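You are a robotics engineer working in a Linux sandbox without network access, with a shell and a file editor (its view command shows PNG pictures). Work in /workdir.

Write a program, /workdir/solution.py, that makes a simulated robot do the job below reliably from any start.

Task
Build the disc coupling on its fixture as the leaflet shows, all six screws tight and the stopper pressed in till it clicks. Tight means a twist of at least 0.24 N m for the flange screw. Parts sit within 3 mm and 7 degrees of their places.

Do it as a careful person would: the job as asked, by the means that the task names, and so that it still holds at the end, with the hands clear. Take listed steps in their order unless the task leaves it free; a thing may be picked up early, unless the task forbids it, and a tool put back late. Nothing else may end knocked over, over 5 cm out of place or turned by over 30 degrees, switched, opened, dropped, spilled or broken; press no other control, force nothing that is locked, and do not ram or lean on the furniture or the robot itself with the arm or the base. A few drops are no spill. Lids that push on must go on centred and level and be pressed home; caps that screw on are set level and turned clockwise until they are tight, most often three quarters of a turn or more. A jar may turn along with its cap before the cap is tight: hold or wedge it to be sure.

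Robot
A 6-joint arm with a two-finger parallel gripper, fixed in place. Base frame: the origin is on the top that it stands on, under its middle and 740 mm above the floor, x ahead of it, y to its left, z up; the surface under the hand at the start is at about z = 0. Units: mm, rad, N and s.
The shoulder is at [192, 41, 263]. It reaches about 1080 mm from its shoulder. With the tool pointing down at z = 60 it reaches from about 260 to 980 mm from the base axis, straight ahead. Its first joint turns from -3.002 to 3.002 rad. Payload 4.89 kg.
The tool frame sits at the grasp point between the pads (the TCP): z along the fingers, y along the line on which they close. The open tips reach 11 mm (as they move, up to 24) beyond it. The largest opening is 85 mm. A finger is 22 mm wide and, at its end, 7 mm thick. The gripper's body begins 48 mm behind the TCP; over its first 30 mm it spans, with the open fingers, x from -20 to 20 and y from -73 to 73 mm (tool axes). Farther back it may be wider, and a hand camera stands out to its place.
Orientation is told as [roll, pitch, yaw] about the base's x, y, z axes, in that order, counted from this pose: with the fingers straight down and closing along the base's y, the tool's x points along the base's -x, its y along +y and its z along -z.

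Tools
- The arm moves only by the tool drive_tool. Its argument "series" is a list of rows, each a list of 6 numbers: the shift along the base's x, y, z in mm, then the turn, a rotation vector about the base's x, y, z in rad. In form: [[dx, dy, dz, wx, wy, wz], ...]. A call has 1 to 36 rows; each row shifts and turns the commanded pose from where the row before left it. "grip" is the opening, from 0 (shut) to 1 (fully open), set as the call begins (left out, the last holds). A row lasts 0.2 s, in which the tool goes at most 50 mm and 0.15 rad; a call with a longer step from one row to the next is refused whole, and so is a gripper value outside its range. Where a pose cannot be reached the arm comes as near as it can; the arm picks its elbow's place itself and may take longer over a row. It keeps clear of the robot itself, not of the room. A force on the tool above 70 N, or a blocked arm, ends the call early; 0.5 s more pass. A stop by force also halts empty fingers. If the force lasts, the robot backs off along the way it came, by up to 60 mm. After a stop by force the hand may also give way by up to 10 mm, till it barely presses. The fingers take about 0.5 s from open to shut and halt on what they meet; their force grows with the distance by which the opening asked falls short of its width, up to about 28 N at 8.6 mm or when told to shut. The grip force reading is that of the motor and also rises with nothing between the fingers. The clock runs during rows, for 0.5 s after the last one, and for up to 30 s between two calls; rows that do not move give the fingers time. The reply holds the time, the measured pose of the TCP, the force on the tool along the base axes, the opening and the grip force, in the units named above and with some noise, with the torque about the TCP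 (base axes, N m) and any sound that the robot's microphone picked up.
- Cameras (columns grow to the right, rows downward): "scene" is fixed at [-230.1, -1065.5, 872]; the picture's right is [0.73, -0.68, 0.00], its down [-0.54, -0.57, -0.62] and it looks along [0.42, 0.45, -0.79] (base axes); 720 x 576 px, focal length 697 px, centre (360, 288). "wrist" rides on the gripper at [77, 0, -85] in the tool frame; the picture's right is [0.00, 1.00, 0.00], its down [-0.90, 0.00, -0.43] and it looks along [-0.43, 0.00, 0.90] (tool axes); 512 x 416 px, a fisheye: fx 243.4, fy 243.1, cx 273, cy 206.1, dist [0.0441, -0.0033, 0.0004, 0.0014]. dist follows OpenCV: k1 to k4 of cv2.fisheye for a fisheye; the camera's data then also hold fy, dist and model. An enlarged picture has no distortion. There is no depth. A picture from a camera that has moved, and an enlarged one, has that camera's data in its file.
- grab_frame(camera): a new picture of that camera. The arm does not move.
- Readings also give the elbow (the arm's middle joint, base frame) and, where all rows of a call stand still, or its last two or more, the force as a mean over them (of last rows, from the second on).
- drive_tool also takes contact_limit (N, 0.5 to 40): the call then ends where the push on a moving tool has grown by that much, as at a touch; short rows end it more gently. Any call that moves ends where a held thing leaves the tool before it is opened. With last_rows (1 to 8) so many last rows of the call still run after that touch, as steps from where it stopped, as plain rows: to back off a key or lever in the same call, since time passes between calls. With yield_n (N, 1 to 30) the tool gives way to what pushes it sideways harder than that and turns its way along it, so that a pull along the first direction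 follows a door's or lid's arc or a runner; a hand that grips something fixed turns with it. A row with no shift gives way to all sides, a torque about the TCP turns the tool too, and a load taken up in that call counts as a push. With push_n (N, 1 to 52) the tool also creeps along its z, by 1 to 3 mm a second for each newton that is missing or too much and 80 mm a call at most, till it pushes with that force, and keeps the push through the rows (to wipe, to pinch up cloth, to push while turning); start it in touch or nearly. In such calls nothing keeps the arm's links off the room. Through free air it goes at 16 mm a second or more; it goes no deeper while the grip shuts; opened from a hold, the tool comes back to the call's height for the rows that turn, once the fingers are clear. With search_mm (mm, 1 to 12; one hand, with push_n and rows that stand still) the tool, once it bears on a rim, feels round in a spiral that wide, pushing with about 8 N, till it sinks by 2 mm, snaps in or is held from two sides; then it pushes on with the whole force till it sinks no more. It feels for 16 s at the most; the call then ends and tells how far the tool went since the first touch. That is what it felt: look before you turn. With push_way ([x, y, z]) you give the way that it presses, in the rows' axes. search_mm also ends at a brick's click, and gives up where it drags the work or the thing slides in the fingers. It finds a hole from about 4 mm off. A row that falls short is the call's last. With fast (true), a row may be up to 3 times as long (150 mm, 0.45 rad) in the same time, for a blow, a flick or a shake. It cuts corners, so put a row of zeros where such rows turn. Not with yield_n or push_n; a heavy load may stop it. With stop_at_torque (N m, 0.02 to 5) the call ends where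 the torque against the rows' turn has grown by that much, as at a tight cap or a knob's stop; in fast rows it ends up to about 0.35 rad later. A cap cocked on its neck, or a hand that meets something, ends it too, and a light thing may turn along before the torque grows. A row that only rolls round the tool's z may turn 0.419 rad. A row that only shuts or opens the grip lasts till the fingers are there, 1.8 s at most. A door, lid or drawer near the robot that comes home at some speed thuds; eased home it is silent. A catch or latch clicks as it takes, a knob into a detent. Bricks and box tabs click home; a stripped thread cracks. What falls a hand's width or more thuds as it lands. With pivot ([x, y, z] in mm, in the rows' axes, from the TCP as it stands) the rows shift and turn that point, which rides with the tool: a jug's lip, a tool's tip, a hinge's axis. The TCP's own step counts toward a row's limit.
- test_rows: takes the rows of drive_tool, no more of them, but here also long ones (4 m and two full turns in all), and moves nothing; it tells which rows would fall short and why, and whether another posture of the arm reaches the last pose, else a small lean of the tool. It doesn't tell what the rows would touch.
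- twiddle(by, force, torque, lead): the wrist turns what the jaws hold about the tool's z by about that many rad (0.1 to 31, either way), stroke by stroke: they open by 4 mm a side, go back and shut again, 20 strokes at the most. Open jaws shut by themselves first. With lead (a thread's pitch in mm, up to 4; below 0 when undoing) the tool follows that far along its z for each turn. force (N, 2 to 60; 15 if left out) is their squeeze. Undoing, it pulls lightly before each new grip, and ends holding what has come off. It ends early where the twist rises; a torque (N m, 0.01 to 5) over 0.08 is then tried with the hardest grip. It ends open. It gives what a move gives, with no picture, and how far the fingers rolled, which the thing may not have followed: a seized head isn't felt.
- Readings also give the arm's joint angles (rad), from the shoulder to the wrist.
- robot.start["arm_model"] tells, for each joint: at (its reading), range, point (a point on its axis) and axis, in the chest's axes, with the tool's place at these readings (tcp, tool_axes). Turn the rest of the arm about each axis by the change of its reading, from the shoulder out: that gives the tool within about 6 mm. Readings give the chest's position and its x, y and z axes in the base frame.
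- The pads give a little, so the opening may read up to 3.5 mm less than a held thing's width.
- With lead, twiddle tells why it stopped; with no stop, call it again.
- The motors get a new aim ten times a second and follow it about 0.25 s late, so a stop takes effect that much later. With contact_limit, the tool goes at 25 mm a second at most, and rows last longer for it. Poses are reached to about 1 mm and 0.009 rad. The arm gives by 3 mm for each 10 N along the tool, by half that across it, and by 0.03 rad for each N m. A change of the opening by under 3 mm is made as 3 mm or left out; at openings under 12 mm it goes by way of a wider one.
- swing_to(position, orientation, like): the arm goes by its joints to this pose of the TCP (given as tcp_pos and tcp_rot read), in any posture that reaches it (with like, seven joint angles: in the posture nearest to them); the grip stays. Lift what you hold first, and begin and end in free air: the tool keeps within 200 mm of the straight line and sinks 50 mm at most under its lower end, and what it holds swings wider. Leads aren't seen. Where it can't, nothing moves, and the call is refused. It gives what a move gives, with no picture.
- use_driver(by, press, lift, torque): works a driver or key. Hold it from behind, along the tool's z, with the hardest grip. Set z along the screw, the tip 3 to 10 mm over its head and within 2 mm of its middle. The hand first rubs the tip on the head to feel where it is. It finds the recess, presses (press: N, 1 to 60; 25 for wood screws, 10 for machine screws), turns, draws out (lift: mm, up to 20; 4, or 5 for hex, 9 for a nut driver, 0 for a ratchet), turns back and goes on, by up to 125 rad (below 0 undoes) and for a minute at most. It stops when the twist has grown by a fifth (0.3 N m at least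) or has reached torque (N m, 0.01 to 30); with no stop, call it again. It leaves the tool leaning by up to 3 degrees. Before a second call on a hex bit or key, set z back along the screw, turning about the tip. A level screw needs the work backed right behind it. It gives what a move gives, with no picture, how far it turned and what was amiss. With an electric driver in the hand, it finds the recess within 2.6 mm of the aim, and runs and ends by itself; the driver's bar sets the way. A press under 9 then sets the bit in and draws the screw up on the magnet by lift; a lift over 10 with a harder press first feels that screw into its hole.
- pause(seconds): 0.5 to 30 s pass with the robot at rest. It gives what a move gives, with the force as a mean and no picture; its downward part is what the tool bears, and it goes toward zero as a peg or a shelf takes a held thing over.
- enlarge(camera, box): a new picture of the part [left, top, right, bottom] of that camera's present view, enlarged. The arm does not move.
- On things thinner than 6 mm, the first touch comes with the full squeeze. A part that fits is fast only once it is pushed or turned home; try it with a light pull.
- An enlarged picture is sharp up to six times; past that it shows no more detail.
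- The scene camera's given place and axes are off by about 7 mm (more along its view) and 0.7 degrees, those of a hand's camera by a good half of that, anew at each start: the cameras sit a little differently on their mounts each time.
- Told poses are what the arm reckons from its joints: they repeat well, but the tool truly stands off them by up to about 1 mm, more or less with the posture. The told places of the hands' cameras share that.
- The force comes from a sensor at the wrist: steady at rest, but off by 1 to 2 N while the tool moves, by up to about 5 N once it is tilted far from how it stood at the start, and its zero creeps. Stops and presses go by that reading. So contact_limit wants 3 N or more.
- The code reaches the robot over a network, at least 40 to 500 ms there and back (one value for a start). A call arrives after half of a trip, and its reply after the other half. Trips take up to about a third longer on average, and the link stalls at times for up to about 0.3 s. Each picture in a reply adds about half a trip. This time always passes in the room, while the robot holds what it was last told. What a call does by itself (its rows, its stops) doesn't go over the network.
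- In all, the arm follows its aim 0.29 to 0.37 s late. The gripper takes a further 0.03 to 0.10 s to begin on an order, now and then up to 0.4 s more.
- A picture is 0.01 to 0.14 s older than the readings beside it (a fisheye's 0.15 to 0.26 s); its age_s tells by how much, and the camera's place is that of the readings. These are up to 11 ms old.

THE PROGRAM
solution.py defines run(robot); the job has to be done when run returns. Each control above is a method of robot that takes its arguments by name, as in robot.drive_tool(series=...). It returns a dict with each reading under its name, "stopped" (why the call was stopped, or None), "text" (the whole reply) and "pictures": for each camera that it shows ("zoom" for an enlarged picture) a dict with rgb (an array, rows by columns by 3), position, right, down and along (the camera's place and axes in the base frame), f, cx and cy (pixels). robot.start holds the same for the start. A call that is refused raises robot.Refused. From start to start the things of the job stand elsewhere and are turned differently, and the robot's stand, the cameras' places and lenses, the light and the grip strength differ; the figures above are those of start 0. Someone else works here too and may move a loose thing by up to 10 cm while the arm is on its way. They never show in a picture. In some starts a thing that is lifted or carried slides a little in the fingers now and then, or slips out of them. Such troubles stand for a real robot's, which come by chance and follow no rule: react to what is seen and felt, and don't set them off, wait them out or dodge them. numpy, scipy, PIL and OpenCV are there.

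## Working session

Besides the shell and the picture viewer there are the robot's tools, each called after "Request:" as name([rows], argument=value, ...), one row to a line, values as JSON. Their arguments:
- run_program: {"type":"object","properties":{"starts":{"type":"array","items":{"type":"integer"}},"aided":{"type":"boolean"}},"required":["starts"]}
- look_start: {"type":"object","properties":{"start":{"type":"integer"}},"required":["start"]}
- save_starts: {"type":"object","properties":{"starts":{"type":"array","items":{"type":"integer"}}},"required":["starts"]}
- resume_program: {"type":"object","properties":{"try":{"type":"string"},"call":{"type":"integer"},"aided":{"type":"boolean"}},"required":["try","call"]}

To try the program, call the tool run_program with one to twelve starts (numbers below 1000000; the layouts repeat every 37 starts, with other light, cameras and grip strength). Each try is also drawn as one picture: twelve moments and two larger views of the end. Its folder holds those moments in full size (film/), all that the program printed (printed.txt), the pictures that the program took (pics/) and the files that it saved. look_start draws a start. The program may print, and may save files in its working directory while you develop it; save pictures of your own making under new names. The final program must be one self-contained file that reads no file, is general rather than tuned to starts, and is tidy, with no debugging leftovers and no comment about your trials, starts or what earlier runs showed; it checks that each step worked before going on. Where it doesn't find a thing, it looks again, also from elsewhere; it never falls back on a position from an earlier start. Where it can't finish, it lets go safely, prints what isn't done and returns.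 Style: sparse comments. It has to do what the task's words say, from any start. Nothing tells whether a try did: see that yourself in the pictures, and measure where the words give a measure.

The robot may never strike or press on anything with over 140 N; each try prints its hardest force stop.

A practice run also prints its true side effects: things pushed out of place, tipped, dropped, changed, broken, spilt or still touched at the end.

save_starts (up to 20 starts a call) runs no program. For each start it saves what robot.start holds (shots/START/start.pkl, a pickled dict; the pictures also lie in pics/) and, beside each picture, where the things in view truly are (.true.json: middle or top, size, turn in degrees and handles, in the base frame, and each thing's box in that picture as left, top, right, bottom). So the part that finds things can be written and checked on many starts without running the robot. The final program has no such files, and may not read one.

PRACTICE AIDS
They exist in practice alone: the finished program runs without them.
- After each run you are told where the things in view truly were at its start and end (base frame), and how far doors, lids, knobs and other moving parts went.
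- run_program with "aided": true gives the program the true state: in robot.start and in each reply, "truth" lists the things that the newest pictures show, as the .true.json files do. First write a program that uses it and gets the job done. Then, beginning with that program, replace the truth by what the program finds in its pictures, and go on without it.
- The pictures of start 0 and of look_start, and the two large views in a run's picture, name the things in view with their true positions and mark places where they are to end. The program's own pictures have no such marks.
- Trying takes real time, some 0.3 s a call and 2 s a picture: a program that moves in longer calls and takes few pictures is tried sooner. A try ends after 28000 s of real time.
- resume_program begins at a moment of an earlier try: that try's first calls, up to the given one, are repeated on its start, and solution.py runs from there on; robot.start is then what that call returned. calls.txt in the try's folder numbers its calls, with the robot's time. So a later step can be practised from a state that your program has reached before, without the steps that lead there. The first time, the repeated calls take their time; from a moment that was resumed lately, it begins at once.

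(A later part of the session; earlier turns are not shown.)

Request:
run_program(starts=[269,270,271,272,273,274,275,276,277,278,279,280], aided=false)

```text
start 269: the program ran to its end; ended at 1581 s after 833 calls; force stops 0; side effects: none; picture: runs/034_start269/film.png
truly, at the start (base frame, mm): thick lobed hub middle [443.0, -196.0, 16.0], turned 97.0 degrees; flex disc middle [693.0, -110.0, 6.0], turned -50.0 degrees; thin lobed hub middle [456.0, -11.0, 16.0], turned 140.0 degrees; spacer bush middle [762.0, -377.0, 8.0], turned -73.0 degrees; spacer bush middle [703.0, -304.0, 8.0], turned 66.0 degrees; spacer bush middle [512.0, -458.0, 8.0], turned -79.0 degrees; spacer bush middle [622.0, -335.0, 8.0], turned 21.0 degrees; spacer bush middle [629.0, -541.0, 8.0], turned 107.0 degrees; spacer bush middle [703.0, -458.0, 8.0], turned -164.0 degrees; flange screw middle [769.0, -472.0, 7.0], turned -172.0 degrees; flange screw middle [597.0, -390.0, 7.0], turned 24.0 degrees; flange screw middle [707.0, -261.0, 7.0], turned -50.0 degrees; flange screw middle [551.0, -40.0, 7.0], turned 101.0 degrees; flange screw middle [918.0, -335.0, 7.0], turned 0.0 degrees; flange screw middle [876.0, -244.0, 7.0], turned 37.0 degrees; bore stopper middle [513.0, -319.0, 9.0], turned -54.0 degrees
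truly, at the end (base frame, mm): thick lobed hub middle [608.0, -240.0, 36.0], turned 74.0 degrees; flex disc middle [609.0, -240.0, 42.0], turned -47.0 degrees; thin lobed hub middle [608.0, -241.0, 74.0], turned 133.0 degrees; flange screw middle [601.0, -206.0, 56.0], turned 109.0 degrees; flange screw middle [634.0, -216.0, 38.0], turned 69.0 degrees; flange screw middle [643.0, -250.0, 56.0], turned -162.0 degrees; flange screw middle [575.0, -231.0, 38.0], turned 148.0 degrees; flange screw middle [584.0, -264.0, 56.0], turned -154.0 degrees; flange screw middle [617.0, -274.0, 38.0], turned -97.0 degrees; bore stopper middle [609.0, -240.0, 91.0], turned -41.0 degrees; screw block middle [789.0, -277.0, 12.0], turned -45.0 degrees; leaflet middle [855.0, -36.0, 133.0], turned -45.0 degrees; red hex key middle [878.0, -408.0, 60.0], turned -40.0 degrees; key block middle [877.0, -408.0, 21.0], turned -54.0 degrees; rusty piston middle [403.0, 92.0, 63.0], turned -45.0 degrees
fitting a bush: the bush is not where it was
The coupling is built.

start 270: the program ran to its end; ended at 1339 s after 767 calls; force stops 0; side effects: none; picture: runs/034_start270/film.png
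truly, at the start (base frame, mm): thick lobed hub middle [82.0, -402.0, 16.0], turned -68.0 degrees; flex disc middle [324.0, -610.0, 6.0], turned -79.0 degrees; thin lobed hub middle [318.0, -440.0, 16.0], turned -86.0 degrees; spacer bush middle [50.0, -795.0, 8.0], turned 22.0 degrees; spacer bush middle [392.0, -691.0, 8.0], turned 130.0 degrees; spacer bush middle [81.0, -577.0, 8.0], turned 51.0 degrees; spacer bush middle [169.0, -516.0, 8.0], turned 115.0 degrees; spacer bush middle [310.0, -898.0, 8.0], turned 69.0 degrees; spacer bush middle [120.0, -929.0, 8.0], turned 110.0 degrees; flange screw middle [44.0, -670.0, 7.0], turned 150.0 degrees; flange screw middle [3.0, -730.0, 7.0], turned 40.0 degrees; flange screw middle [233.0, -728.0, 7.0], turned -87.0 degrees; flange screw middle [-28.0, -795.0, 7.0], turned 153.0 degrees; flange screw middle [140.0, -761.0, 7.0], turned -86.0 degrees; flange screw middle [226.0, -453.0, 7.0], turned -40.0 degrees; bore stopper middle [196.0, -886.0, 9.0], turned 98.0 degrees
truly, at the end (base frame, mm): thick lobed hub middle [211.0, -600.0, 36.0], turned -91.0 degrees; flex disc middle [211.0, -600.0, 42.0], turned -92.0 degrees; thin lobed hub middle [211.0, -600.0, 74.0], turned -152.0 degrees; spacer bush middle [194.0, -570.0, 39.0], turned 114.0 degrees; flange screw middle [245.0, -601.0, 38.0], turned 162.0 degrees; flange screw middle [194.0, -570.0, 38.0], turned 122.0 degrees; flange screw middle [227.0, -631.0, 56.0], turned -104.0 degrees; flange screw middle [192.0, -630.0, 38.0], turned -140.0 degrees; flange screw middle [229.0, -571.0, 56.0], turned 38.0 degrees; flange screw middle [176.0, -599.0, 56.0], turned 176.0 degrees; bore stopper middle [211.0, -600.0, 91.0], turned 104.0 degrees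; red hex key middle [207.0, -798.0, 60.0], turned -62.0 degrees; screw block middle [312.0, -755.0, 12.0], turned -90.0 degrees; key block middle [206.0, -798.0, 21.0], turned -76.0 degrees; leaflet middle [525.0, -600.0, 133.0], turned -91.0 degrees; stop sleeve middle [170.0, -230.0, 10.0], turned -90.0 degrees
fitting a stopper: the stopper is not where it was
The coupling is built.

start 271: the program ran to its end; ended at 1570 s after 827 calls; force stops 0; side effects: none; picture: runs/034_start271/film.png
truly, at the start (base frame, mm): thick lobed hub middle [162.0, -417.0, 16.0], turned -2.0 degrees; flex disc middle [345.0, -625.0, 6.0], turned -90.0 degrees; thin lobed hub middle [344.0, -464.0, 16.0], turned 158.0 degrees; spacer bush middle [107.0, -970.0, 8.0], turned -26.0 degrees; spacer bush middle [128.0, -827.0, 8.0], turned 138.0 degrees; spacer bush middle [134.0, -503.0, 8.0], turned -27.0 degrees; spacer bush middle [141.0, -596.0, 8.0], turned -59.0 degrees; spacer bush middle [173.0, -909.0, 8.0], turned -146.0 degrees; spacer bush middle [164.0, -732.0, 8.0], turned 0.0 degrees; flange screw middle [398.0, -858.0, 7.0], turned 32.0 degrees; flange screw middle [263.0, -684.0, 12.0], turned -59.0 degrees; flange screw middle [206.0, -801.0, 7.0], turned -52.0 degrees; flange screw middle [143.0, -689.0, 7.0], turned 3.0 degrees; flange screw middle [94.0, -674.0, 7.0], turned 58.0 degrees; flange screw middle [381.0, -697.0, 7.0], turned 66.0 degrees; bore stopper middle [27.0, -750.0, 9.0], turned -98.0 degrees
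truly, at the end (base frame, mm): thick lobed hub middle [210.0, -650.0, 36.0], turned 28.0 degrees; flex disc middle [210.0, -651.0, 42.0], turned -92.0 degrees; thin lobed hub middle [209.0, -651.0, 74.0], turned 87.0 degrees; spacer bush middle [194.0, -620.0, 39.0], turned -29.0 degrees; spacer bush middle [175.0, -649.0, 53.0], turned -93.0 degrees; flange screw middle [175.0, -649.0, 56.0], turned 159.0 degrees; flange screw middle [226.0, -682.0, 56.0], turned -74.0 degrees; flange screw middle [192.0, -680.0, 38.0], turned -140.0 degrees; flange screw middle [245.0, -651.0, 38.0], turned 3.0 degrees; flange screw middle [194.0, -620.0, 38.0], turned 126.0 degrees; flange screw middle [229.0, -621.0, 56.0], turned 57.0 degrees; bore stopper middle [210.0, -651.0, 91.0], turned -85.0 degrees; screw block middle [313.0, -804.0, 12.0], turned -91.0 degrees; red hex key middle [317.0, -942.0, 60.0], turned -113.0 degrees; leaflet middle [529.0, -680.0, 133.0], turned -90.0 degrees; key block middle [318.0, -944.0, 21.0], turned -120.0 degrees
fitting a screw: the screw slipped from the fingers
The coupling is built.

start 272: the program ran to its end; ended at 2222 s after 975 calls; force stops 0; side effects: none; picture: runs/034_start272/film.png
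truly, at the start (base frame, mm): thick lobed hub middle [100.0, -400.0, 16.0], turned -41.0 degrees; flex disc middle [364.0, -556.0, 6.0], turned -152.0 degrees; thin lobed hub middle [332.0, -386.0, 16.0], turned 26.0 degrees; spacer bush middle [430.0, -816.0, 8.0], turned 11.0 degrees; spacer bush middle [117.0, -839.0, 8.0], turned -146.0 degrees; spacer bush middle [441.0, -725.0, 8.0], turned -37.0 degrees; spacer bush middle [199.0, -440.0, 8.0], turned 24.0 degrees; spacer bush middle [157.0, -726.0, 8.0], turned -124.0 degrees; spacer bush middle [206.0, -646.0, 8.0], turned 121.0 degrees; flange screw middle [160.0, -521.0, 7.0], turned -158.0 degrees; flange screw middle [137.0, -654.0, 7.0], turned -138.0 degrees; flange screw middle [239.0, -727.0, 7.0], turned -28.0 degrees; flange screw middle [239.0, -473.0, 11.0], turned 98.0 degrees; flange screw middle [155.0, -599.0, 7.0], turned -101.0 degrees; flange screw middle [307.0, -662.0, 7.0], turned 15.0 degrees; bore stopper middle [233.0, -777.0, 9.0], turned 89.0 degrees
truly, at the end (base frame, mm): thick lobed hub middle [260.0, -549.0, 36.0], turned 29.0 degrees; flex disc middle [261.0, -550.0, 42.0], turned 29.0 degrees; thin lobed hub middle [260.0, -550.0, 74.0], turned -31.0 degrees; spacer bush middle [244.0, -519.0, 39.0], turned -85.0 degrees; spacer bush middle [279.0, -520.0, 53.0], turned -97.0 degrees; flange screw middle [279.0, -520.0, 56.0], turned 5.0 degrees; flange screw middle [296.0, -550.0, 38.0], turned 27.0 degrees; flange screw middle [243.0, -519.0, 38.0], turned 105.0 degrees; flange screw middle [226.0, -550.0, 56.0], turned -179.0 degrees; flange screw middle [243.0, -580.0, 38.0], turned -153.0 degrees; flange screw middle [278.0, -581.0, 56.0], turned 148.0 degrees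; bore stopper middle [260.0, -551.0, 91.0], turned 89.0 degrees; screw block middle [362.0, -705.0, 12.0], turned -90.0 degrees; red hex key middle [364.0, -837.0, 60.0], turned -74.0 degrees; leaflet middle [581.0, -577.0, 133.0], turned -91.0 degrees; key block middle [364.0, -838.0, 21.0], turned -88.0 degrees
fitting a screw: the fingers missed the screw
fitting a screw: the screw slipped from the fingers
The coupling is built.

start 273: the program ran to its end; ended at 1731 s after 936 calls; force stops 0; side effects: none; picture: runs/034_start273/film.png
truly, at the start (base frame, mm): thick lobed hub middle [157.0, -380.0, 16.0], turned 76.0 degrees; flex disc middle [362.0, -553.0, 6.0], turned 176.0 degrees; thin lobed hub middle [286.0, -389.0, 16.0], turned -76.0 degrees; spacer bush middle [238.0, -646.0, 8.0], turned 23.0 degrees; spacer bush middle [94.0, -748.0, 8.0], turned 31.0 degrees; spacer bush middle [146.0, -627.0, 8.0], turned 87.0 degrees; spacer bush middle [75.0, -640.0, 8.0], turned 54.0 degrees; spacer bush middle [134.0, -573.0, 8.0], turned -92.0 degrees; spacer bush middle [289.0, -603.0, 8.0], turned -46.0 degrees; flange screw middle [-19.0, -736.0, 7.0], turned -157.0 degrees; flange screw middle [260.0, -820.0, 7.0], turned -151.0 degrees; flange screw middle [153.0, -768.0, 7.0], turned -30.0 degrees; flange screw middle [36.0, -525.0, 7.0], turned -165.0 degrees; flange screw middle [189.0, -468.0, 7.0], turned -55.0 degrees; flange screw middle [216.0, -818.0, 7.0], turned -30.0 degrees; bore stopper middle [214.0, -693.0, 9.0], turned -24.0 degrees
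truly, at the end (base frame, mm): thick lobed hub middle [210.0, -550.0, 36.0], turned 28.0 degrees; flex disc middle [209.0, -551.0, 42.0], turned 148.0 degrees; thin lobed hub middle [209.0, -551.0, 74.0], turned -31.0 degrees; spacer bush middle [193.0, -520.0, 39.0], turned 67.0 degrees; spacer bush middle [227.0, -521.0, 53.0], turned 130.0 degrees; flange screw middle [191.0, -580.0, 38.0], turned -115.0 degrees; flange screw middle [228.0, -521.0, 56.0], turned 88.0 degrees; flange screw middle [193.0, -520.0, 38.0], turned 102.0 degrees; flange screw middle [245.0, -551.0, 38.0], turned -168.0 degrees; flange screw middle [226.0, -582.0, 56.0], turned -81.0 degrees; flange screw middle [174.0, -550.0, 56.0], turned 167.0 degrees; bore stopper middle [209.0, -551.0, 91.0], turned -23.0 degrees; screw block middle [312.0, -705.0, 12.0], turned -90.0 degrees; leaflet middle [529.0, -580.0, 133.0], turned -90.0 degrees; key block middle [346.0, -847.0, 21.0], turned -112.0 degrees; rusty piston middle [300.0, -170.0, 63.0], turned -90.0 degrees
fitting a screw: the arm did not get to its place
The coupling is built.

start 274: the program ran to its end; ended at 1470 s after 843 calls; force stops 0; side effects: none; picture: runs/034_start274/film.png
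truly, at the start (base frame, mm): thick lobed hub middle [209.0, -492.0, 16.0], turned 174.0 degrees; flex disc middle [415.0, -650.0, 6.0], turned 88.0 degrees; thin lobed hub middle [388.0, -422.0, 16.0], turned 20.0 degrees; spacer bush middle [286.0, -546.0, 8.0], turned -178.0 degrees; spacer bush middle [434.0, -917.0, 8.0], turned 56.0 degrees; spacer bush middle [202.0, -925.0, 8.0], turned 167.0 degrees; spacer bush middle [191.0, -648.0, 8.0], turned -113.0 degrees; spacer bush middle [97.0, -607.0, 8.0], turned -43.0 degrees; spacer bush middle [140.0, -898.0, 8.0], turned 109.0 degrees; flange screw middle [376.0, -573.0, 7.0], turned -38.0 degrees; flange screw middle [287.0, -817.0, 7.0], turned 138.0 degrees; flange screw middle [441.0, -534.0, 7.0], turned 23.0 degrees; flange screw middle [434.0, -735.0, 7.0], turned 118.0 degrees; flange screw middle [82.0, -713.0, 7.0], turned -70.0 degrees; flange screw middle [232.0, -805.0, 7.0], turned -147.0 degrees; bore stopper middle [281.0, -751.0, 9.0], turned 152.0 degrees
truly, at the end (base frame, mm): thick lobed hub middle [260.0, -650.0, 36.0], turned 151.0 degrees; flex disc middle [260.0, -650.0, 42.0], turned 151.0 degrees; thin lobed hub middle [261.0, -649.0, 74.0], turned -29.0 degrees; spacer bush middle [278.0, -680.0, 53.0], turned 98.0 degrees; spacer bush middle [243.0, -680.0, 39.0], turned -43.0 degrees; flange screw middle [243.0, -680.0, 38.0], turned -119.0 degrees; flange screw middle [225.0, -650.0, 60.0], turned 124.0 degrees; flange screw middle [271.0, -262.0, 7.0], turned -145.0 degrees; flange screw middle [277.0, -619.0, 60.0], turned -7.0 degrees; bore stopper middle [281.0, -751.0, 9.0], turned 152.0 degrees; red hex key middle [358.0, -956.0, 60.0], turned -74.0 degrees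; key block middle [358.0, -956.0, 21.0], turned -87.0 degrees; screw block middle [362.0, -804.0, 12.0], turned -90.0 degrees; leaflet middle [579.0, -680.0, 133.0], turned -90.0 degrees
fitting a screw: there is no room for the fingers at the screw
fitting a screw: the screw slipped from the fingers
fitting a screw: the hand cannot get at the screw
fitting a screw: the hand cannot get at the screw
fitting a screw: the hand cannot get at the screw
fitting a screw: the hand cannot get at the screw
fitting a screw: the hand cannot get at the screw
fitting a screw: the hand cannot get at the screw
fitting a screw: the hand cannot get at the screw
fitting a screw: the hand cannot get at the screw
fitting a screw: the hand cannot get at the screw
fitting a screw: the hand cannot get at the screw
fitting a screw: the hand cannot get at the screw
fitting a screw: the hand cannot get at the screw
fitting a screw: the hand cannot get at the screw
fitting a screw: the hand cannot get at the screw
Not done: fitting a screw failed
Not done: 1 x stopper not fitted
Not done: 1 x screw not fitted
Not done: 3 screws not tight

start 275: the program ran to its end; ended at 1490 s after 778 calls; force stops 0; side effects: none; picture: runs/034_start275/film.png
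truly, at the start (base frame, mm): thick lobed hub middle [426.0, -110.0, 16.0], turned -44.0 degrees; flex disc middle [614.0, -100.0, 6.0], turned -81.0 degrees; thin lobed hub middle [501.0, -4.0, 16.0], turned 167.0 degrees; spacer bush middle [297.0, -203.0, 8.0], turned -7.0 degrees; spacer bush middle [528.0, -251.0, 8.0], turned 81.0 degrees; spacer bush middle [655.0, -400.0, 8.0], turned 97.0 degrees; spacer bush middle [435.0, -215.0, 8.0], turned -4.0 degrees; spacer bush middle [372.0, -227.0, 8.0], turned 1.0 degrees; spacer bush middle [499.0, -218.0, 8.0], turned 137.0 degrees; flange screw middle [759.0, -120.0, 7.0], turned 37.0 degrees; flange screw middle [848.0, -197.0, 7.0], turned 78.0 degrees; flange screw middle [714.0, -329.0, 7.0], turned -63.0 degrees; flange screw middle [572.0, 72.0, 7.0], turned -7.0 degrees; flange screw middle [676.0, -48.0, 7.0], turned 153.0 degrees; flange screw middle [619.0, -263.0, 7.0], turned 97.0 degrees; bore stopper middle [566.0, -291.0, 9.0], turned -166.0 degrees
truly, at the end (base frame, mm): thick lobed hub middle [538.0, -170.0, 36.0], turned -47.0 degrees; flex disc middle [538.0, -170.0, 42.0], turned -48.0 degrees; thin lobed hub middle [538.0, -171.0, 74.0], turned 132.0 degrees; flange screw middle [531.0, -136.0, 56.0], turned 86.0 degrees; flange screw middle [563.0, -146.0, 38.0], turned 71.0 degrees; flange screw middle [546.0, -204.0, 38.0], turned 107.0 degrees; flange screw middle [572.0, -181.0, 56.0], turned 1.0 degrees; flange screw middle [512.0, -194.0, 56.0], turned -153.0 degrees; flange screw middle [504.0, -160.0, 38.0], turned 101.0 degrees; bore stopper middle [538.0, -170.0, 91.0], turned -153.0 degrees; screw block middle [719.0, -207.0, 12.0], turned -45.0 degrees; leaflet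 middle [786.0, 37.0, 133.0], turned -45.0 degrees; red hex key middle [831.0, -316.0, 60.0], turned -52.0 degrees; key block middle [832.0, -317.0, 21.0], turned -66.0 degrees; stop sleeve middle [247.0, 64.0, 10.0], turned -45.0 degrees
fitting a screw: the screw slipped from the fingers
The coupling is built.

start 276: the program ran to its end; ended at 1581 s after 866 calls; force stops 0; side effects: none; picture: runs/034_start276/film.png
truly, at the start (base frame, mm): thick lobed hub middle [79.0, -412.0, 16.0], turned -81.0 degrees; flex disc middle [371.0, -580.0, 6.0], turned 51.0 degrees; thin lobed hub middle [249.0, -330.0, 16.0], turned -166.0 degrees; spacer bush middle [139.0, -721.0, 8.0], turned -68.0 degrees; spacer bush middle [237.0, -819.0, 8.0], turned 3.0 degrees; spacer bush middle [194.0, -714.0, 8.0], turned 53.0 degrees; spacer bush middle [178.0, -874.0, 8.0], turned 163.0 degrees; spacer bush middle [103.0, -820.0, 8.0], turned -44.0 degrees; spacer bush middle [149.0, -792.0, 8.0], turned 72.0 degrees; flange screw middle [134.0, -535.0, 7.0], turned -141.0 degrees; flange screw middle [195.0, -792.0, 7.0], turned -138.0 degrees; flange screw middle [441.0, -721.0, 7.0], turned 48.0 degrees; flange screw middle [313.0, -688.0, 7.0], turned 8.0 degrees; flange screw middle [433.0, -775.0, 7.0], turned -138.0 degrees; flange screw middle [152.0, -602.0, 7.0], turned -138.0 degrees; bore stopper middle [168.0, -666.0, 9.0], turned -12.0 degrees
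truly, at the end (base frame, mm): thick lobed hub middle [261.0, -600.0, 36.0], turned -92.0 degrees; flex disc middle [260.0, -601.0, 42.0], turned 28.0 degrees; thin lobed hub middle [260.0, -602.0, 74.0], turned -152.0 degrees; spacer bush middle [243.0, -570.0, 39.0], turned 1.0 degrees; spacer bush middle [278.0, -572.0, 53.0], turned 134.0 degrees; flange screw middle [244.0, -570.0, 38.0], turned 162.0 degrees; flange screw middle [242.0, -630.0, 38.0], turned -122.0 degrees; flange screw middle [225.0, -600.0, 56.0], turned -175.0 degrees; flange screw middle [276.0, -632.0, 56.0], turned -78.0 degrees; flange screw middle [278.0, -571.0, 56.0], turned 65.0 degrees; flange screw middle [295.0, -601.0, 38.0], turned 167.0 degrees; bore stopper middle [260.0, -602.0, 91.0], turned 1.0 degrees; screw block middle [361.0, -754.0, 12.0], turned -89.0 degrees; leaflet middle [583.0, -610.0, 133.0], turned -90.0 degrees; key block middle [408.0, -897.0, 21.0], turned -72.0 degrees; stop sleeve middle [220.0, -230.0, 10.0], turned -90.0 degrees
fitting a bush: the fingers missed the bush
fitting a screw: the screw is not where it was
The coupling is built.

start 277: the program ran to its end; ended at 1406 s after 813 calls; force stops 0; side effects: none; picture: runs/034_start277/film.png
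truly, at the start (base frame, mm): thick lobed hub middle [55.0, -539.0, 16.0], turned -163.0 degrees; flex disc middle [384.0, -603.0, 6.0], turned 14.0 degrees; thin lobed hub middle [296.0, -404.0, 16.0], turned -76.0 degrees; spacer bush middle [234.0, -872.0, 8.0], turned 165.0 degrees; spacer bush middle [409.0, -874.0, 8.0], turned 88.0 degrees; spacer bush middle [438.0, -737.0, 8.0], turned 26.0 degrees; spacer bush middle [102.0, -647.0, 8.0], turned -26.0 degrees; spacer bush middle [175.0, -623.0, 8.0], turned -87.0 degrees; spacer bush middle [261.0, -819.0, 8.0], turned -180.0 degrees; flange screw middle [113.0, -739.0, 7.0], turned -167.0 degrees; flange screw middle [222.0, -483.0, 7.0], turned 79.0 degrees; flange screw middle [299.0, -687.0, 7.0], turned -68.0 degrees; flange screw middle [200.0, -660.0, 7.0], turned -167.0 degrees; flange screw middle [462.0, -783.0, 7.0], turned 42.0 degrees; flange screw middle [259.0, -768.0, 7.0], turned -94.0 degrees; bore stopper middle [164.0, -776.0, 9.0], turned -168.0 degrees
truly, at the end (base frame, mm): thick lobed hub middle [261.0, -600.0, 36.0], turned -92.0 degrees; flex disc middle [260.0, -601.0, 42.0], turned 28.0 degrees; thin lobed hub middle [261.0, -601.0, 74.0], turned -32.0 degrees; spacer bush middle [225.0, -600.0, 53.0], turned 147.0 degrees; spacer bush middle [244.0, -570.0, 39.0], turned -120.0 degrees; flange screw middle [242.0, -630.0, 38.0], turned -115.0 degrees; flange screw middle [295.0, -601.0, 38.0], turned -45.0 degrees; flange screw middle [279.0, -571.0, 56.0], turned 130.0 degrees; flange screw middle [277.0, -632.0, 56.0], turned 38.0 degrees; flange screw middle [225.0, -600.0, 56.0], turned 179.0 degrees; flange screw middle [244.0, -570.0, 38.0], turned 79.0 degrees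; bore stopper middle [261.0, -602.0, 92.0], turned -156.0 degrees; screw block middle [363.0, -754.0, 12.0], turned -90.0 degrees; red hex key middle [308.0, -890.0, 60.0], turned -101.0 degrees; leaflet middle [579.0, -630.0, 133.0], turned -90.0 degrees; key block middle [309.0, -888.0, 21.0], turned -115.0 degrees
fitting a disc: the disc is not where it was
The coupling is built.

start 278: the program ran to its end; ended at 1488 s after 808 calls; force stops 0; side effects: none; picture: runs/034_start278/film.png
truly, at the start (base frame, mm): thick lobed hub middle [411.0, -238.0, 16.0], turned 150.0 degrees; flex disc middle [686.0, -198.0, 6.0], turned -45.0 degrees; thin lobed hub middle [496.0, -106.0, 16.0], turned 47.0 degrees; spacer bush middle [771.0, -219.0, 8.0], turned 36.0 degrees; spacer bush middle [894.0, -332.0, 8.0], turned 107.0 degrees; spacer bush middle [949.0, -423.0, 8.0], turned -32.0 degrees; spacer bush middle [574.0, -364.0, 8.0], turned -178.0 degrees; spacer bush middle [649.0, -388.0, 8.0], turned 40.0 degrees; spacer bush middle [504.0, -418.0, 8.0], turned -160.0 degrees; flange screw middle [631.0, -75.0, 7.0], turned -31.0 degrees; flange screw middle [743.0, -256.0, 7.0], turned -31.0 degrees; flange screw middle [574.0, -209.0, 7.0], turned -130.0 degrees; flange screw middle [723.0, -292.0, 7.0], turned -171.0 degrees; flange screw middle [754.0, -396.0, 7.0], turned 129.0 degrees; flange screw middle [587.0, -526.0, 7.0], turned -71.0 degrees; bore stopper middle [795.0, -568.0, 9.0], turned 42.0 degrees
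truly, at the end (base frame, mm): thick lobed hub middle [609.0, -312.0, 36.0], turned -166.0 degrees; flex disc middle [608.0, -311.0, 42.0], turned -47.0 degrees; thin lobed hub middle [608.0, -310.0, 74.0], turned 13.0 degrees; flange screw middle [575.0, -301.0, 38.0], turned 124.0 degrees; flange screw middle [642.0, -321.0, 56.0], turned -42.0 degrees; flange screw middle [634.0, -287.0, 38.0], turned -154.0 degrees; flange screw middle [583.0, -335.0, 56.0], turned 156.0 degrees; flange screw middle [601.0, -277.0, 56.0], turned 109.0 degrees; flange screw middle [617.0, -345.0, 38.0], turned -46.0 degrees; bore stopper middle [608.0, -311.0, 91.0], turned 40.0 degrees; screw block middle [789.0, -348.0, 12.0], turned -45.0 degrees; red hex key middle [845.0, -466.0, 60.0], turned -64.0 degrees; leaflet middle [847.0, -98.0, 133.0], turned -44.0 degrees; key block middle [845.0, -465.0, 21.0], turned -50.0 degrees; stop sleeve middle [318.0, -78.0, 10.0], turned -45.0 degrees; rusty piston middle [403.0, 21.0, 63.0], turned -45.0 degrees
The coupling is built.

start 279: the program ran to its end; ended at 1721 s after 911 calls; force stops 0; side effects: none; picture: runs/034_start279/film.png
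truly, at the start (base frame, mm): thick lobed hub middle [209.0, -491.0, 16.0], turned 67.0 degrees; flex disc middle [321.0, -629.0, 6.0], turned -91.0 degrees; thin lobed hub middle [347.0, -446.0, 16.0], turned 106.0 degrees; spacer bush middle [232.0, -757.0, 8.0], turned -36.0 degrees; spacer bush middle [72.0, -741.0, 8.0], turned 73.0 degrees; spacer bush middle [391.0, -774.0, 8.0], turned 86.0 degrees; spacer bush middle [98.0, -597.0, 8.0], turned 133.0 degrees; spacer bush middle [391.0, -822.0, 8.0], turned 155.0 degrees; spacer bush middle [94.0, -822.0, 8.0], turned 116.0 degrees; flange screw middle [34.0, -885.0, 7.0], turned 173.0 degrees; flange screw middle [139.0, -793.0, 7.0], turned -179.0 degrees; flange screw middle [340.0, -536.0, 7.0], turned 50.0 degrees; flange screw middle [331.0, -703.0, 7.0], turned -164.0 degrees; flange screw middle [54.0, -970.0, 7.0], turned -173.0 degrees; flange screw middle [150.0, -640.0, 10.0], turned 156.0 degrees; bore stopper middle [325.0, -965.0, 9.0], turned -70.0 degrees
truly, at the end (base frame, mm): thick lobed hub middle [210.0, -650.0, 36.0], turned 28.0 degrees; flex disc middle [210.0, -651.0, 42.0], turned -92.0 degrees; thin lobed hub middle [209.0, -651.0, 74.0], turned 88.0 degrees; spacer bush middle [191.0, -680.0, 39.0], turned 99.0 degrees; flange screw middle [226.0, -682.0, 56.0], turned -58.0 degrees; flange screw middle [245.0, -651.0, 38.0], turned 176.0 degrees; flange screw middle [192.0, -680.0, 38.0], turned -161.0 degrees; flange screw middle [175.0, -650.0, 56.0], turned -168.0 degrees; flange screw middle [228.0, -621.0, 56.0], turned -11.0 degrees; flange screw middle [194.0, -620.0, 38.0], turned 126.0 degrees; bore stopper middle [209.0, -651.0, 92.0], turned -72.0 degrees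; screw block middle [311.0, -804.0, 12.0], turned -90.0 degrees; red hex key middle [239.0, -957.0, 60.0], turned -59.0 degrees; leaflet middle [529.0, -680.0, 133.0], turned -90.0 degrees; key block middle [238.0, -957.0, 21.0], turned -73.0 degrees; stop sleeve middle [170.0, -280.0, 10.0], turned -90.0 degrees
fitting a thick hub: the thick hub is not where it was
The coupling is built.

start 280: the program ran to its end; ended at 1420 s after 766 calls; force stops 0; side effects: none; picture: runs/034_start280/film.png
truly, at the start (base frame, mm): thick lobed hub middle [367.0, -192.0, 16.0], turned 131.0 degrees; flex disc middle [620.0, -116.0, 6.0], turned -44.0 degrees; thin lobed hub middle [543.0, -2.0, 16.0], turned -127.0 degrees; spacer bush middle [890.0, -517.0, 8.0], turned -177.0 degrees; spacer bush middle [770.0, -388.0, 8.0], turned 67.0 degrees; spacer bush middle [813.0, -179.0, 8.0], turned 153.0 degrees; spacer bush middle [706.0, -302.0, 8.0], turned -77.0 degrees; spacer bush middle [475.0, -460.0, 8.0], turned -117.0 degrees; spacer bush middle [475.0, -315.0, 8.0], turned 29.0 degrees; flange screw middle [699.0, -381.0, 7.0], turned 50.0 degrees; flange screw middle [606.0, -389.0, 7.0], turned -44.0 degrees; flange screw middle [508.0, -239.0, 7.0], turned 99.0 degrees; flange screw middle [760.0, -515.0, 7.0], turned 39.0 degrees; flange screw middle [595.0, -326.0, 7.0], turned -121.0 degrees; flange screw middle [948.0, -367.0, 7.0], turned -1.0 degrees; bore stopper middle [804.0, -545.0, 9.0], turned 136.0 degrees
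truly, at the end (base frame, mm): thick lobed hub middle [609.0, -241.0, 36.0], turned -167.0 degrees; flex disc middle [609.0, -241.0, 42.0], turned -47.0 degrees; thin lobed hub middle [609.0, -242.0, 74.0], turned -108.0 degrees; flange screw middle [634.0, -217.0, 38.0], turned 49.0 degrees; flange screw middle [616.0, -275.0, 38.0], turned -114.0 degrees; flange screw middle [575.0, -231.0, 38.0], turned 168.0 degrees; flange screw middle [601.0, -207.0, 56.0], turned 114.0 degrees; flange screw middle [583.0, -265.0, 56.0], turned 116.0 degrees; flange screw middle [642.0, -251.0, 56.0], turned -20.0 degrees; bore stopper middle [608.0, -242.0, 92.0], turned 148.0 degrees; screw block middle [790.0, -278.0, 12.0], turned -45.0 degrees; red hex key middle [872.0, -396.0, 60.0], turned -33.0 degrees; leaflet middle [857.0, -34.0, 133.0], turned -45.0 degrees; key block middle [870.0, -396.0, 21.0], turned -47.0 degrees; stop sleeve middle [318.0, -7.0, 10.0], turned -45.0 degrees; rusty piston middle [403.0, 92.0, 63.0], turned -45.0 degrees
The coupling is built.
```

View /workdir/runs/034_start274/film.png

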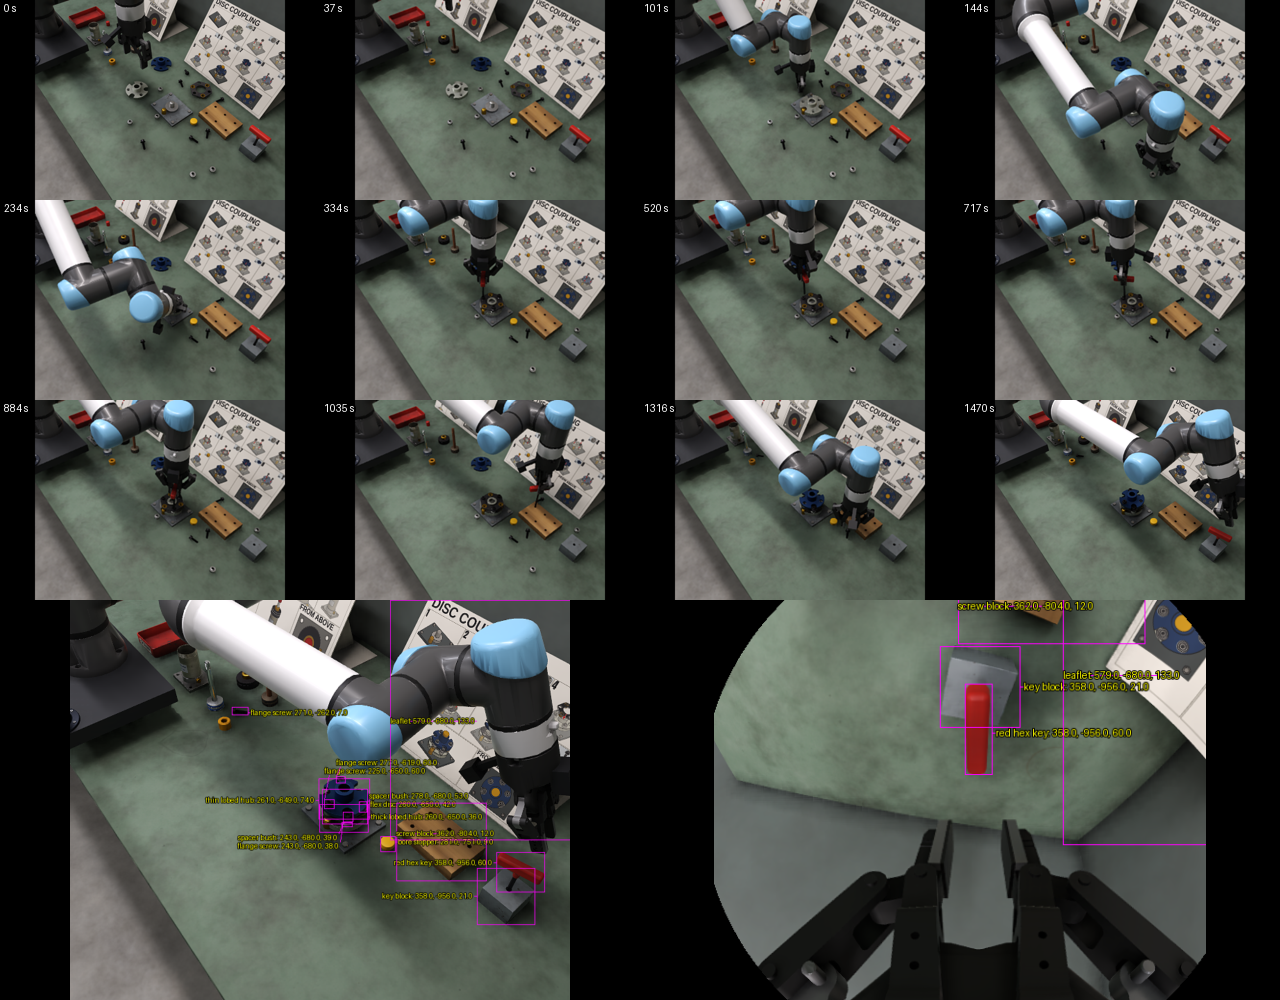

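```bash
cd /workdir && ls runs/034_start274/pics | tail -60 | tr '\n' ' '; echo; wc -l runs/034_start274/calls.txt; tail -130 runs/034_start274/calls.txt | cut -c1-170; ls dev src
```

```text
856_zoom.json 856_zoom.png 857_zoom.json 857_zoom.png 858_zoom.json 858_zoom.png 859_zoom.json 859_zoom.png 860_zoom.json 860_zoom.png 862_zoom.json 862_zoom.png 863_zoom.json 863_zoom.png 864_zoom.json 864_zoom.png 865_zoom.json 865_zoom.png 866_zoom.json 866_zoom.png 867_zoom.json 867_zoom.png 869_zoom.json 869_zoom.png 870_zoom.json 870_zoom.png 871_zoom.json 871_zoom.png 872_zoom.json 872_zoom.png 873_zoom.json 873_zoom.png 874_zoom.json 874_zoom.png 876_zoom.json 876_zoom.png 877_zoom.json 877_zoom.png 878_zoom.json 878_zoom.png 879_zoom.json 879_zoom.png 880_zoom.json 880_zoom.png 881_zoom.json 881_zoom.png 883_zoom.json 883_zoom.png 884_zoom.json 884_zoom.png 889_zoom.json 889_zoom.png 891_zoom.json 891_zoom.png 892_zoom.json 892_zoom.png 902_zoom.json 902_zoom.png 903_zoom.json 903_zoom.png 
843 runs/034_start274/calls.txt
714 1337.8 s enlarge
715 1339.7 s drive_tool
716 1341.7 s drive_tool
717 1343.3 s drive_tool
718 1345.0 s drive_tool
719 1345.2 s enlarge
720 1350.3 s drive_tool
721 1350.4 s enlarge
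722 1350.8 s enlarge
723 1352.1 s drive_tool
724 1353.5 s drive_tool
725 1356.6 s drive_tool
726 1356.8 s enlarge
727 1358.5 s drive_tool
728 1360.1 s drive_tool
729 1360.2 s enlarge
730 1360.6 s enlarge
731 1365.8 s drive_tool
732 1366.0 s enlarge
733 1366.2 s enlarge
734 1366.5 s enlarge
735 1366.8 s enlarge
736 1367.0 s enlarge
737 1367.3 s enlarge
738 1371.0 s drive_tool
739 1371.1 s enlarge
740 1371.4 s enlarge
741 1371.7 s enlarge
742 1371.9 s enlarge
743 1372.2 s enlarge
744 1372.5 s enlarge
745 1376.2 s drive_tool
746 1376.4 s enlarge
747 1376.6 s enlarge
748 1376.9 s enlarge
749 1377.2 s enlarge
750 1377.4 s enlarge
751 1377.8 s enlarge
752 1381.5 s drive_tool
753 1381.7 s enlarge
754 1382.0 s enlarge
755 1382.2 s enlarge
756 1382.5 s enlarge
757 1382.7 s enlarge
758 1383.0 s enlarge
759 1386.6 s drive_tool
760 1386.8 s enlarge
761 1387.1 s enlarge
762 1387.3 s enlarge
763 1387.6 s enlarge
764 1387.9 s enlarge
765 1388.1 s enlarge
766 1391.8 s drive_tool
767 1392.0 s enlarge
768 1392.2 s enlarge
769 1392.5 s enlarge
770 1392.8 s enlarge
771 1393.1 s enlarge
772 1393.3 s enlarge
773 1397.1 s drive_tool
774 1397.2 s enlarge
775 1397.5 s enlarge
776 1397.8 s enlarge
777 1398.0 s enlarge
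778 1398.3 s enlarge
779 1398.6 s enlarge
780 1402.2 s drive_tool
781 1402.4 s enlarge
782 1402.6 s enlarge
783 1402.9 s enlarge
784 1403.1 s enlarge
785 1403.4 s enlarge
786 1403.7 s enlarge
787 1407.4 s drive_tool
788 1407.6 s enlarge
789 1407.9 s enlarge
790 1408.1 s enlarge
791 1408.4 s enlarge
792 1408.7 s enlarge
793 1408.9 s enlarge
794 1412.7 s drive_tool
795 1412.9 s enlarge
796 1413.1 s enlarge
797 1413.4 s enlarge
798 1413.7 s enlarge
799 1413.9 s enlarge
800 1414.2 s enlarge
801 1417.8 s drive_tool
802 1418.0 s enlarge
803 1418.2 s enlarge
804 1418.5 s enlarge
805 1418.8 s enlarge
806 1419.0 s enlarge
807 1419.3 s enlarge
808 1423.1 s drive_tool
809 1423.3 s enlarge
810 1423.6 s enlarge
811 1423.8 s enlarge
812 1424.1 s enlarge
813 1424.4 s enlarge
814 1424.6 s enlarge
815 1428.3 s drive_tool
816 1428.5 s enlarge
817 1428.8 s enlarge
818 1429.0 s enlarge
819 1429.3 s enlarge
820 1429.6 s enlarge
821 1429.8 s enlarge
822 1438.6 s drive_tool
823 1438.8 s enlarge
824 1439.2 s enlarge
825 1440.8 s drive_tool
826 1443.8 s drive_tool
827 1445.4 s drive_tool
828 1447.3 s drive_tool
829 1447.5 s enlarge
830 1451.6 s drive_tool
831 1451.8 s enlarge
832 1452.2 s enlarge
833 1453.6 s drive_tool
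834 1455.0 s drive_tool
835 1456.9 s drive_tool
836 1458.1 s drive_tool
837 1459.5 s drive_tool
838 1464.6 s drive_tool
839 1466.0 s drive_tool
840 1467.8 s drive_tool
841 1467.9 s enlarge
842 1468.4 s enlarge
843 1470.0 s drive_tool
dev:
ba.json
ba.py
ba1.py
ba2.py
ba3.py
build.sh
cal0.py
chk.py
dbg.py
dv.py
e1.py
e10.py
e2.py
e3.py
e4.py
e5.py
e6.py
e7.py
e8.py
e9.py
e_common.py
exp.sh
flt.sh
ld.py
lg.py
lib.py
lying.pkl
mc.py
mc.sh
mcv.py
mem.py
mk.sh
mock.py
mock2.py
mont.py
only_survey.py
p1.py
p10.py
p11.py
p12.py
p2.py
p3.py
p4.py
p5.py
p6.py
p7.py
p8.py
p9.py
rec.py
sm.py
sq.py
src_026
src_029
src_030
src_032
st.py
stress.py
sub.py
sv.py
t1.py
t10.py
t11.py
t12.py
t13.py
t14.py
t15.py
t16.py
t17.py
t18.py
t19.py
t2.py
t20.py
t21.py
t22.py
t23.py
t24.py
t25.py
t3.py
t30.py
t31.py
t32.py
t33.py
t4.py
t40.py
t41.py
t42.py
t43.py
t44.py
t45.py
t46.py
t47.py
t48.py
t5.py
t50.py
t51.py
t52.py
t53.py
t54.py
t55.py
t6.py
t60.py
t61.py
t62.py
t63.py
t64.py
t65.py
t66.py
t67.py
t68.py
t69.py
t7.py
t70.py
t71.py
t8.py
t80.py
t81.py
t82.py
t83.py
t84.py
t85.py
t86.py
t87.py
t9.py
t90.py
t91.py
t92.py
t93.py
t94.py
t95.py
t96.py
t97.py
tap.py
tg.py
x0.py

src:
a_geom.py
b_shapes.py
c_vision.py
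d_arm.py
e_survey.py
f_plan.py
g_bench.py
h_job.py
```

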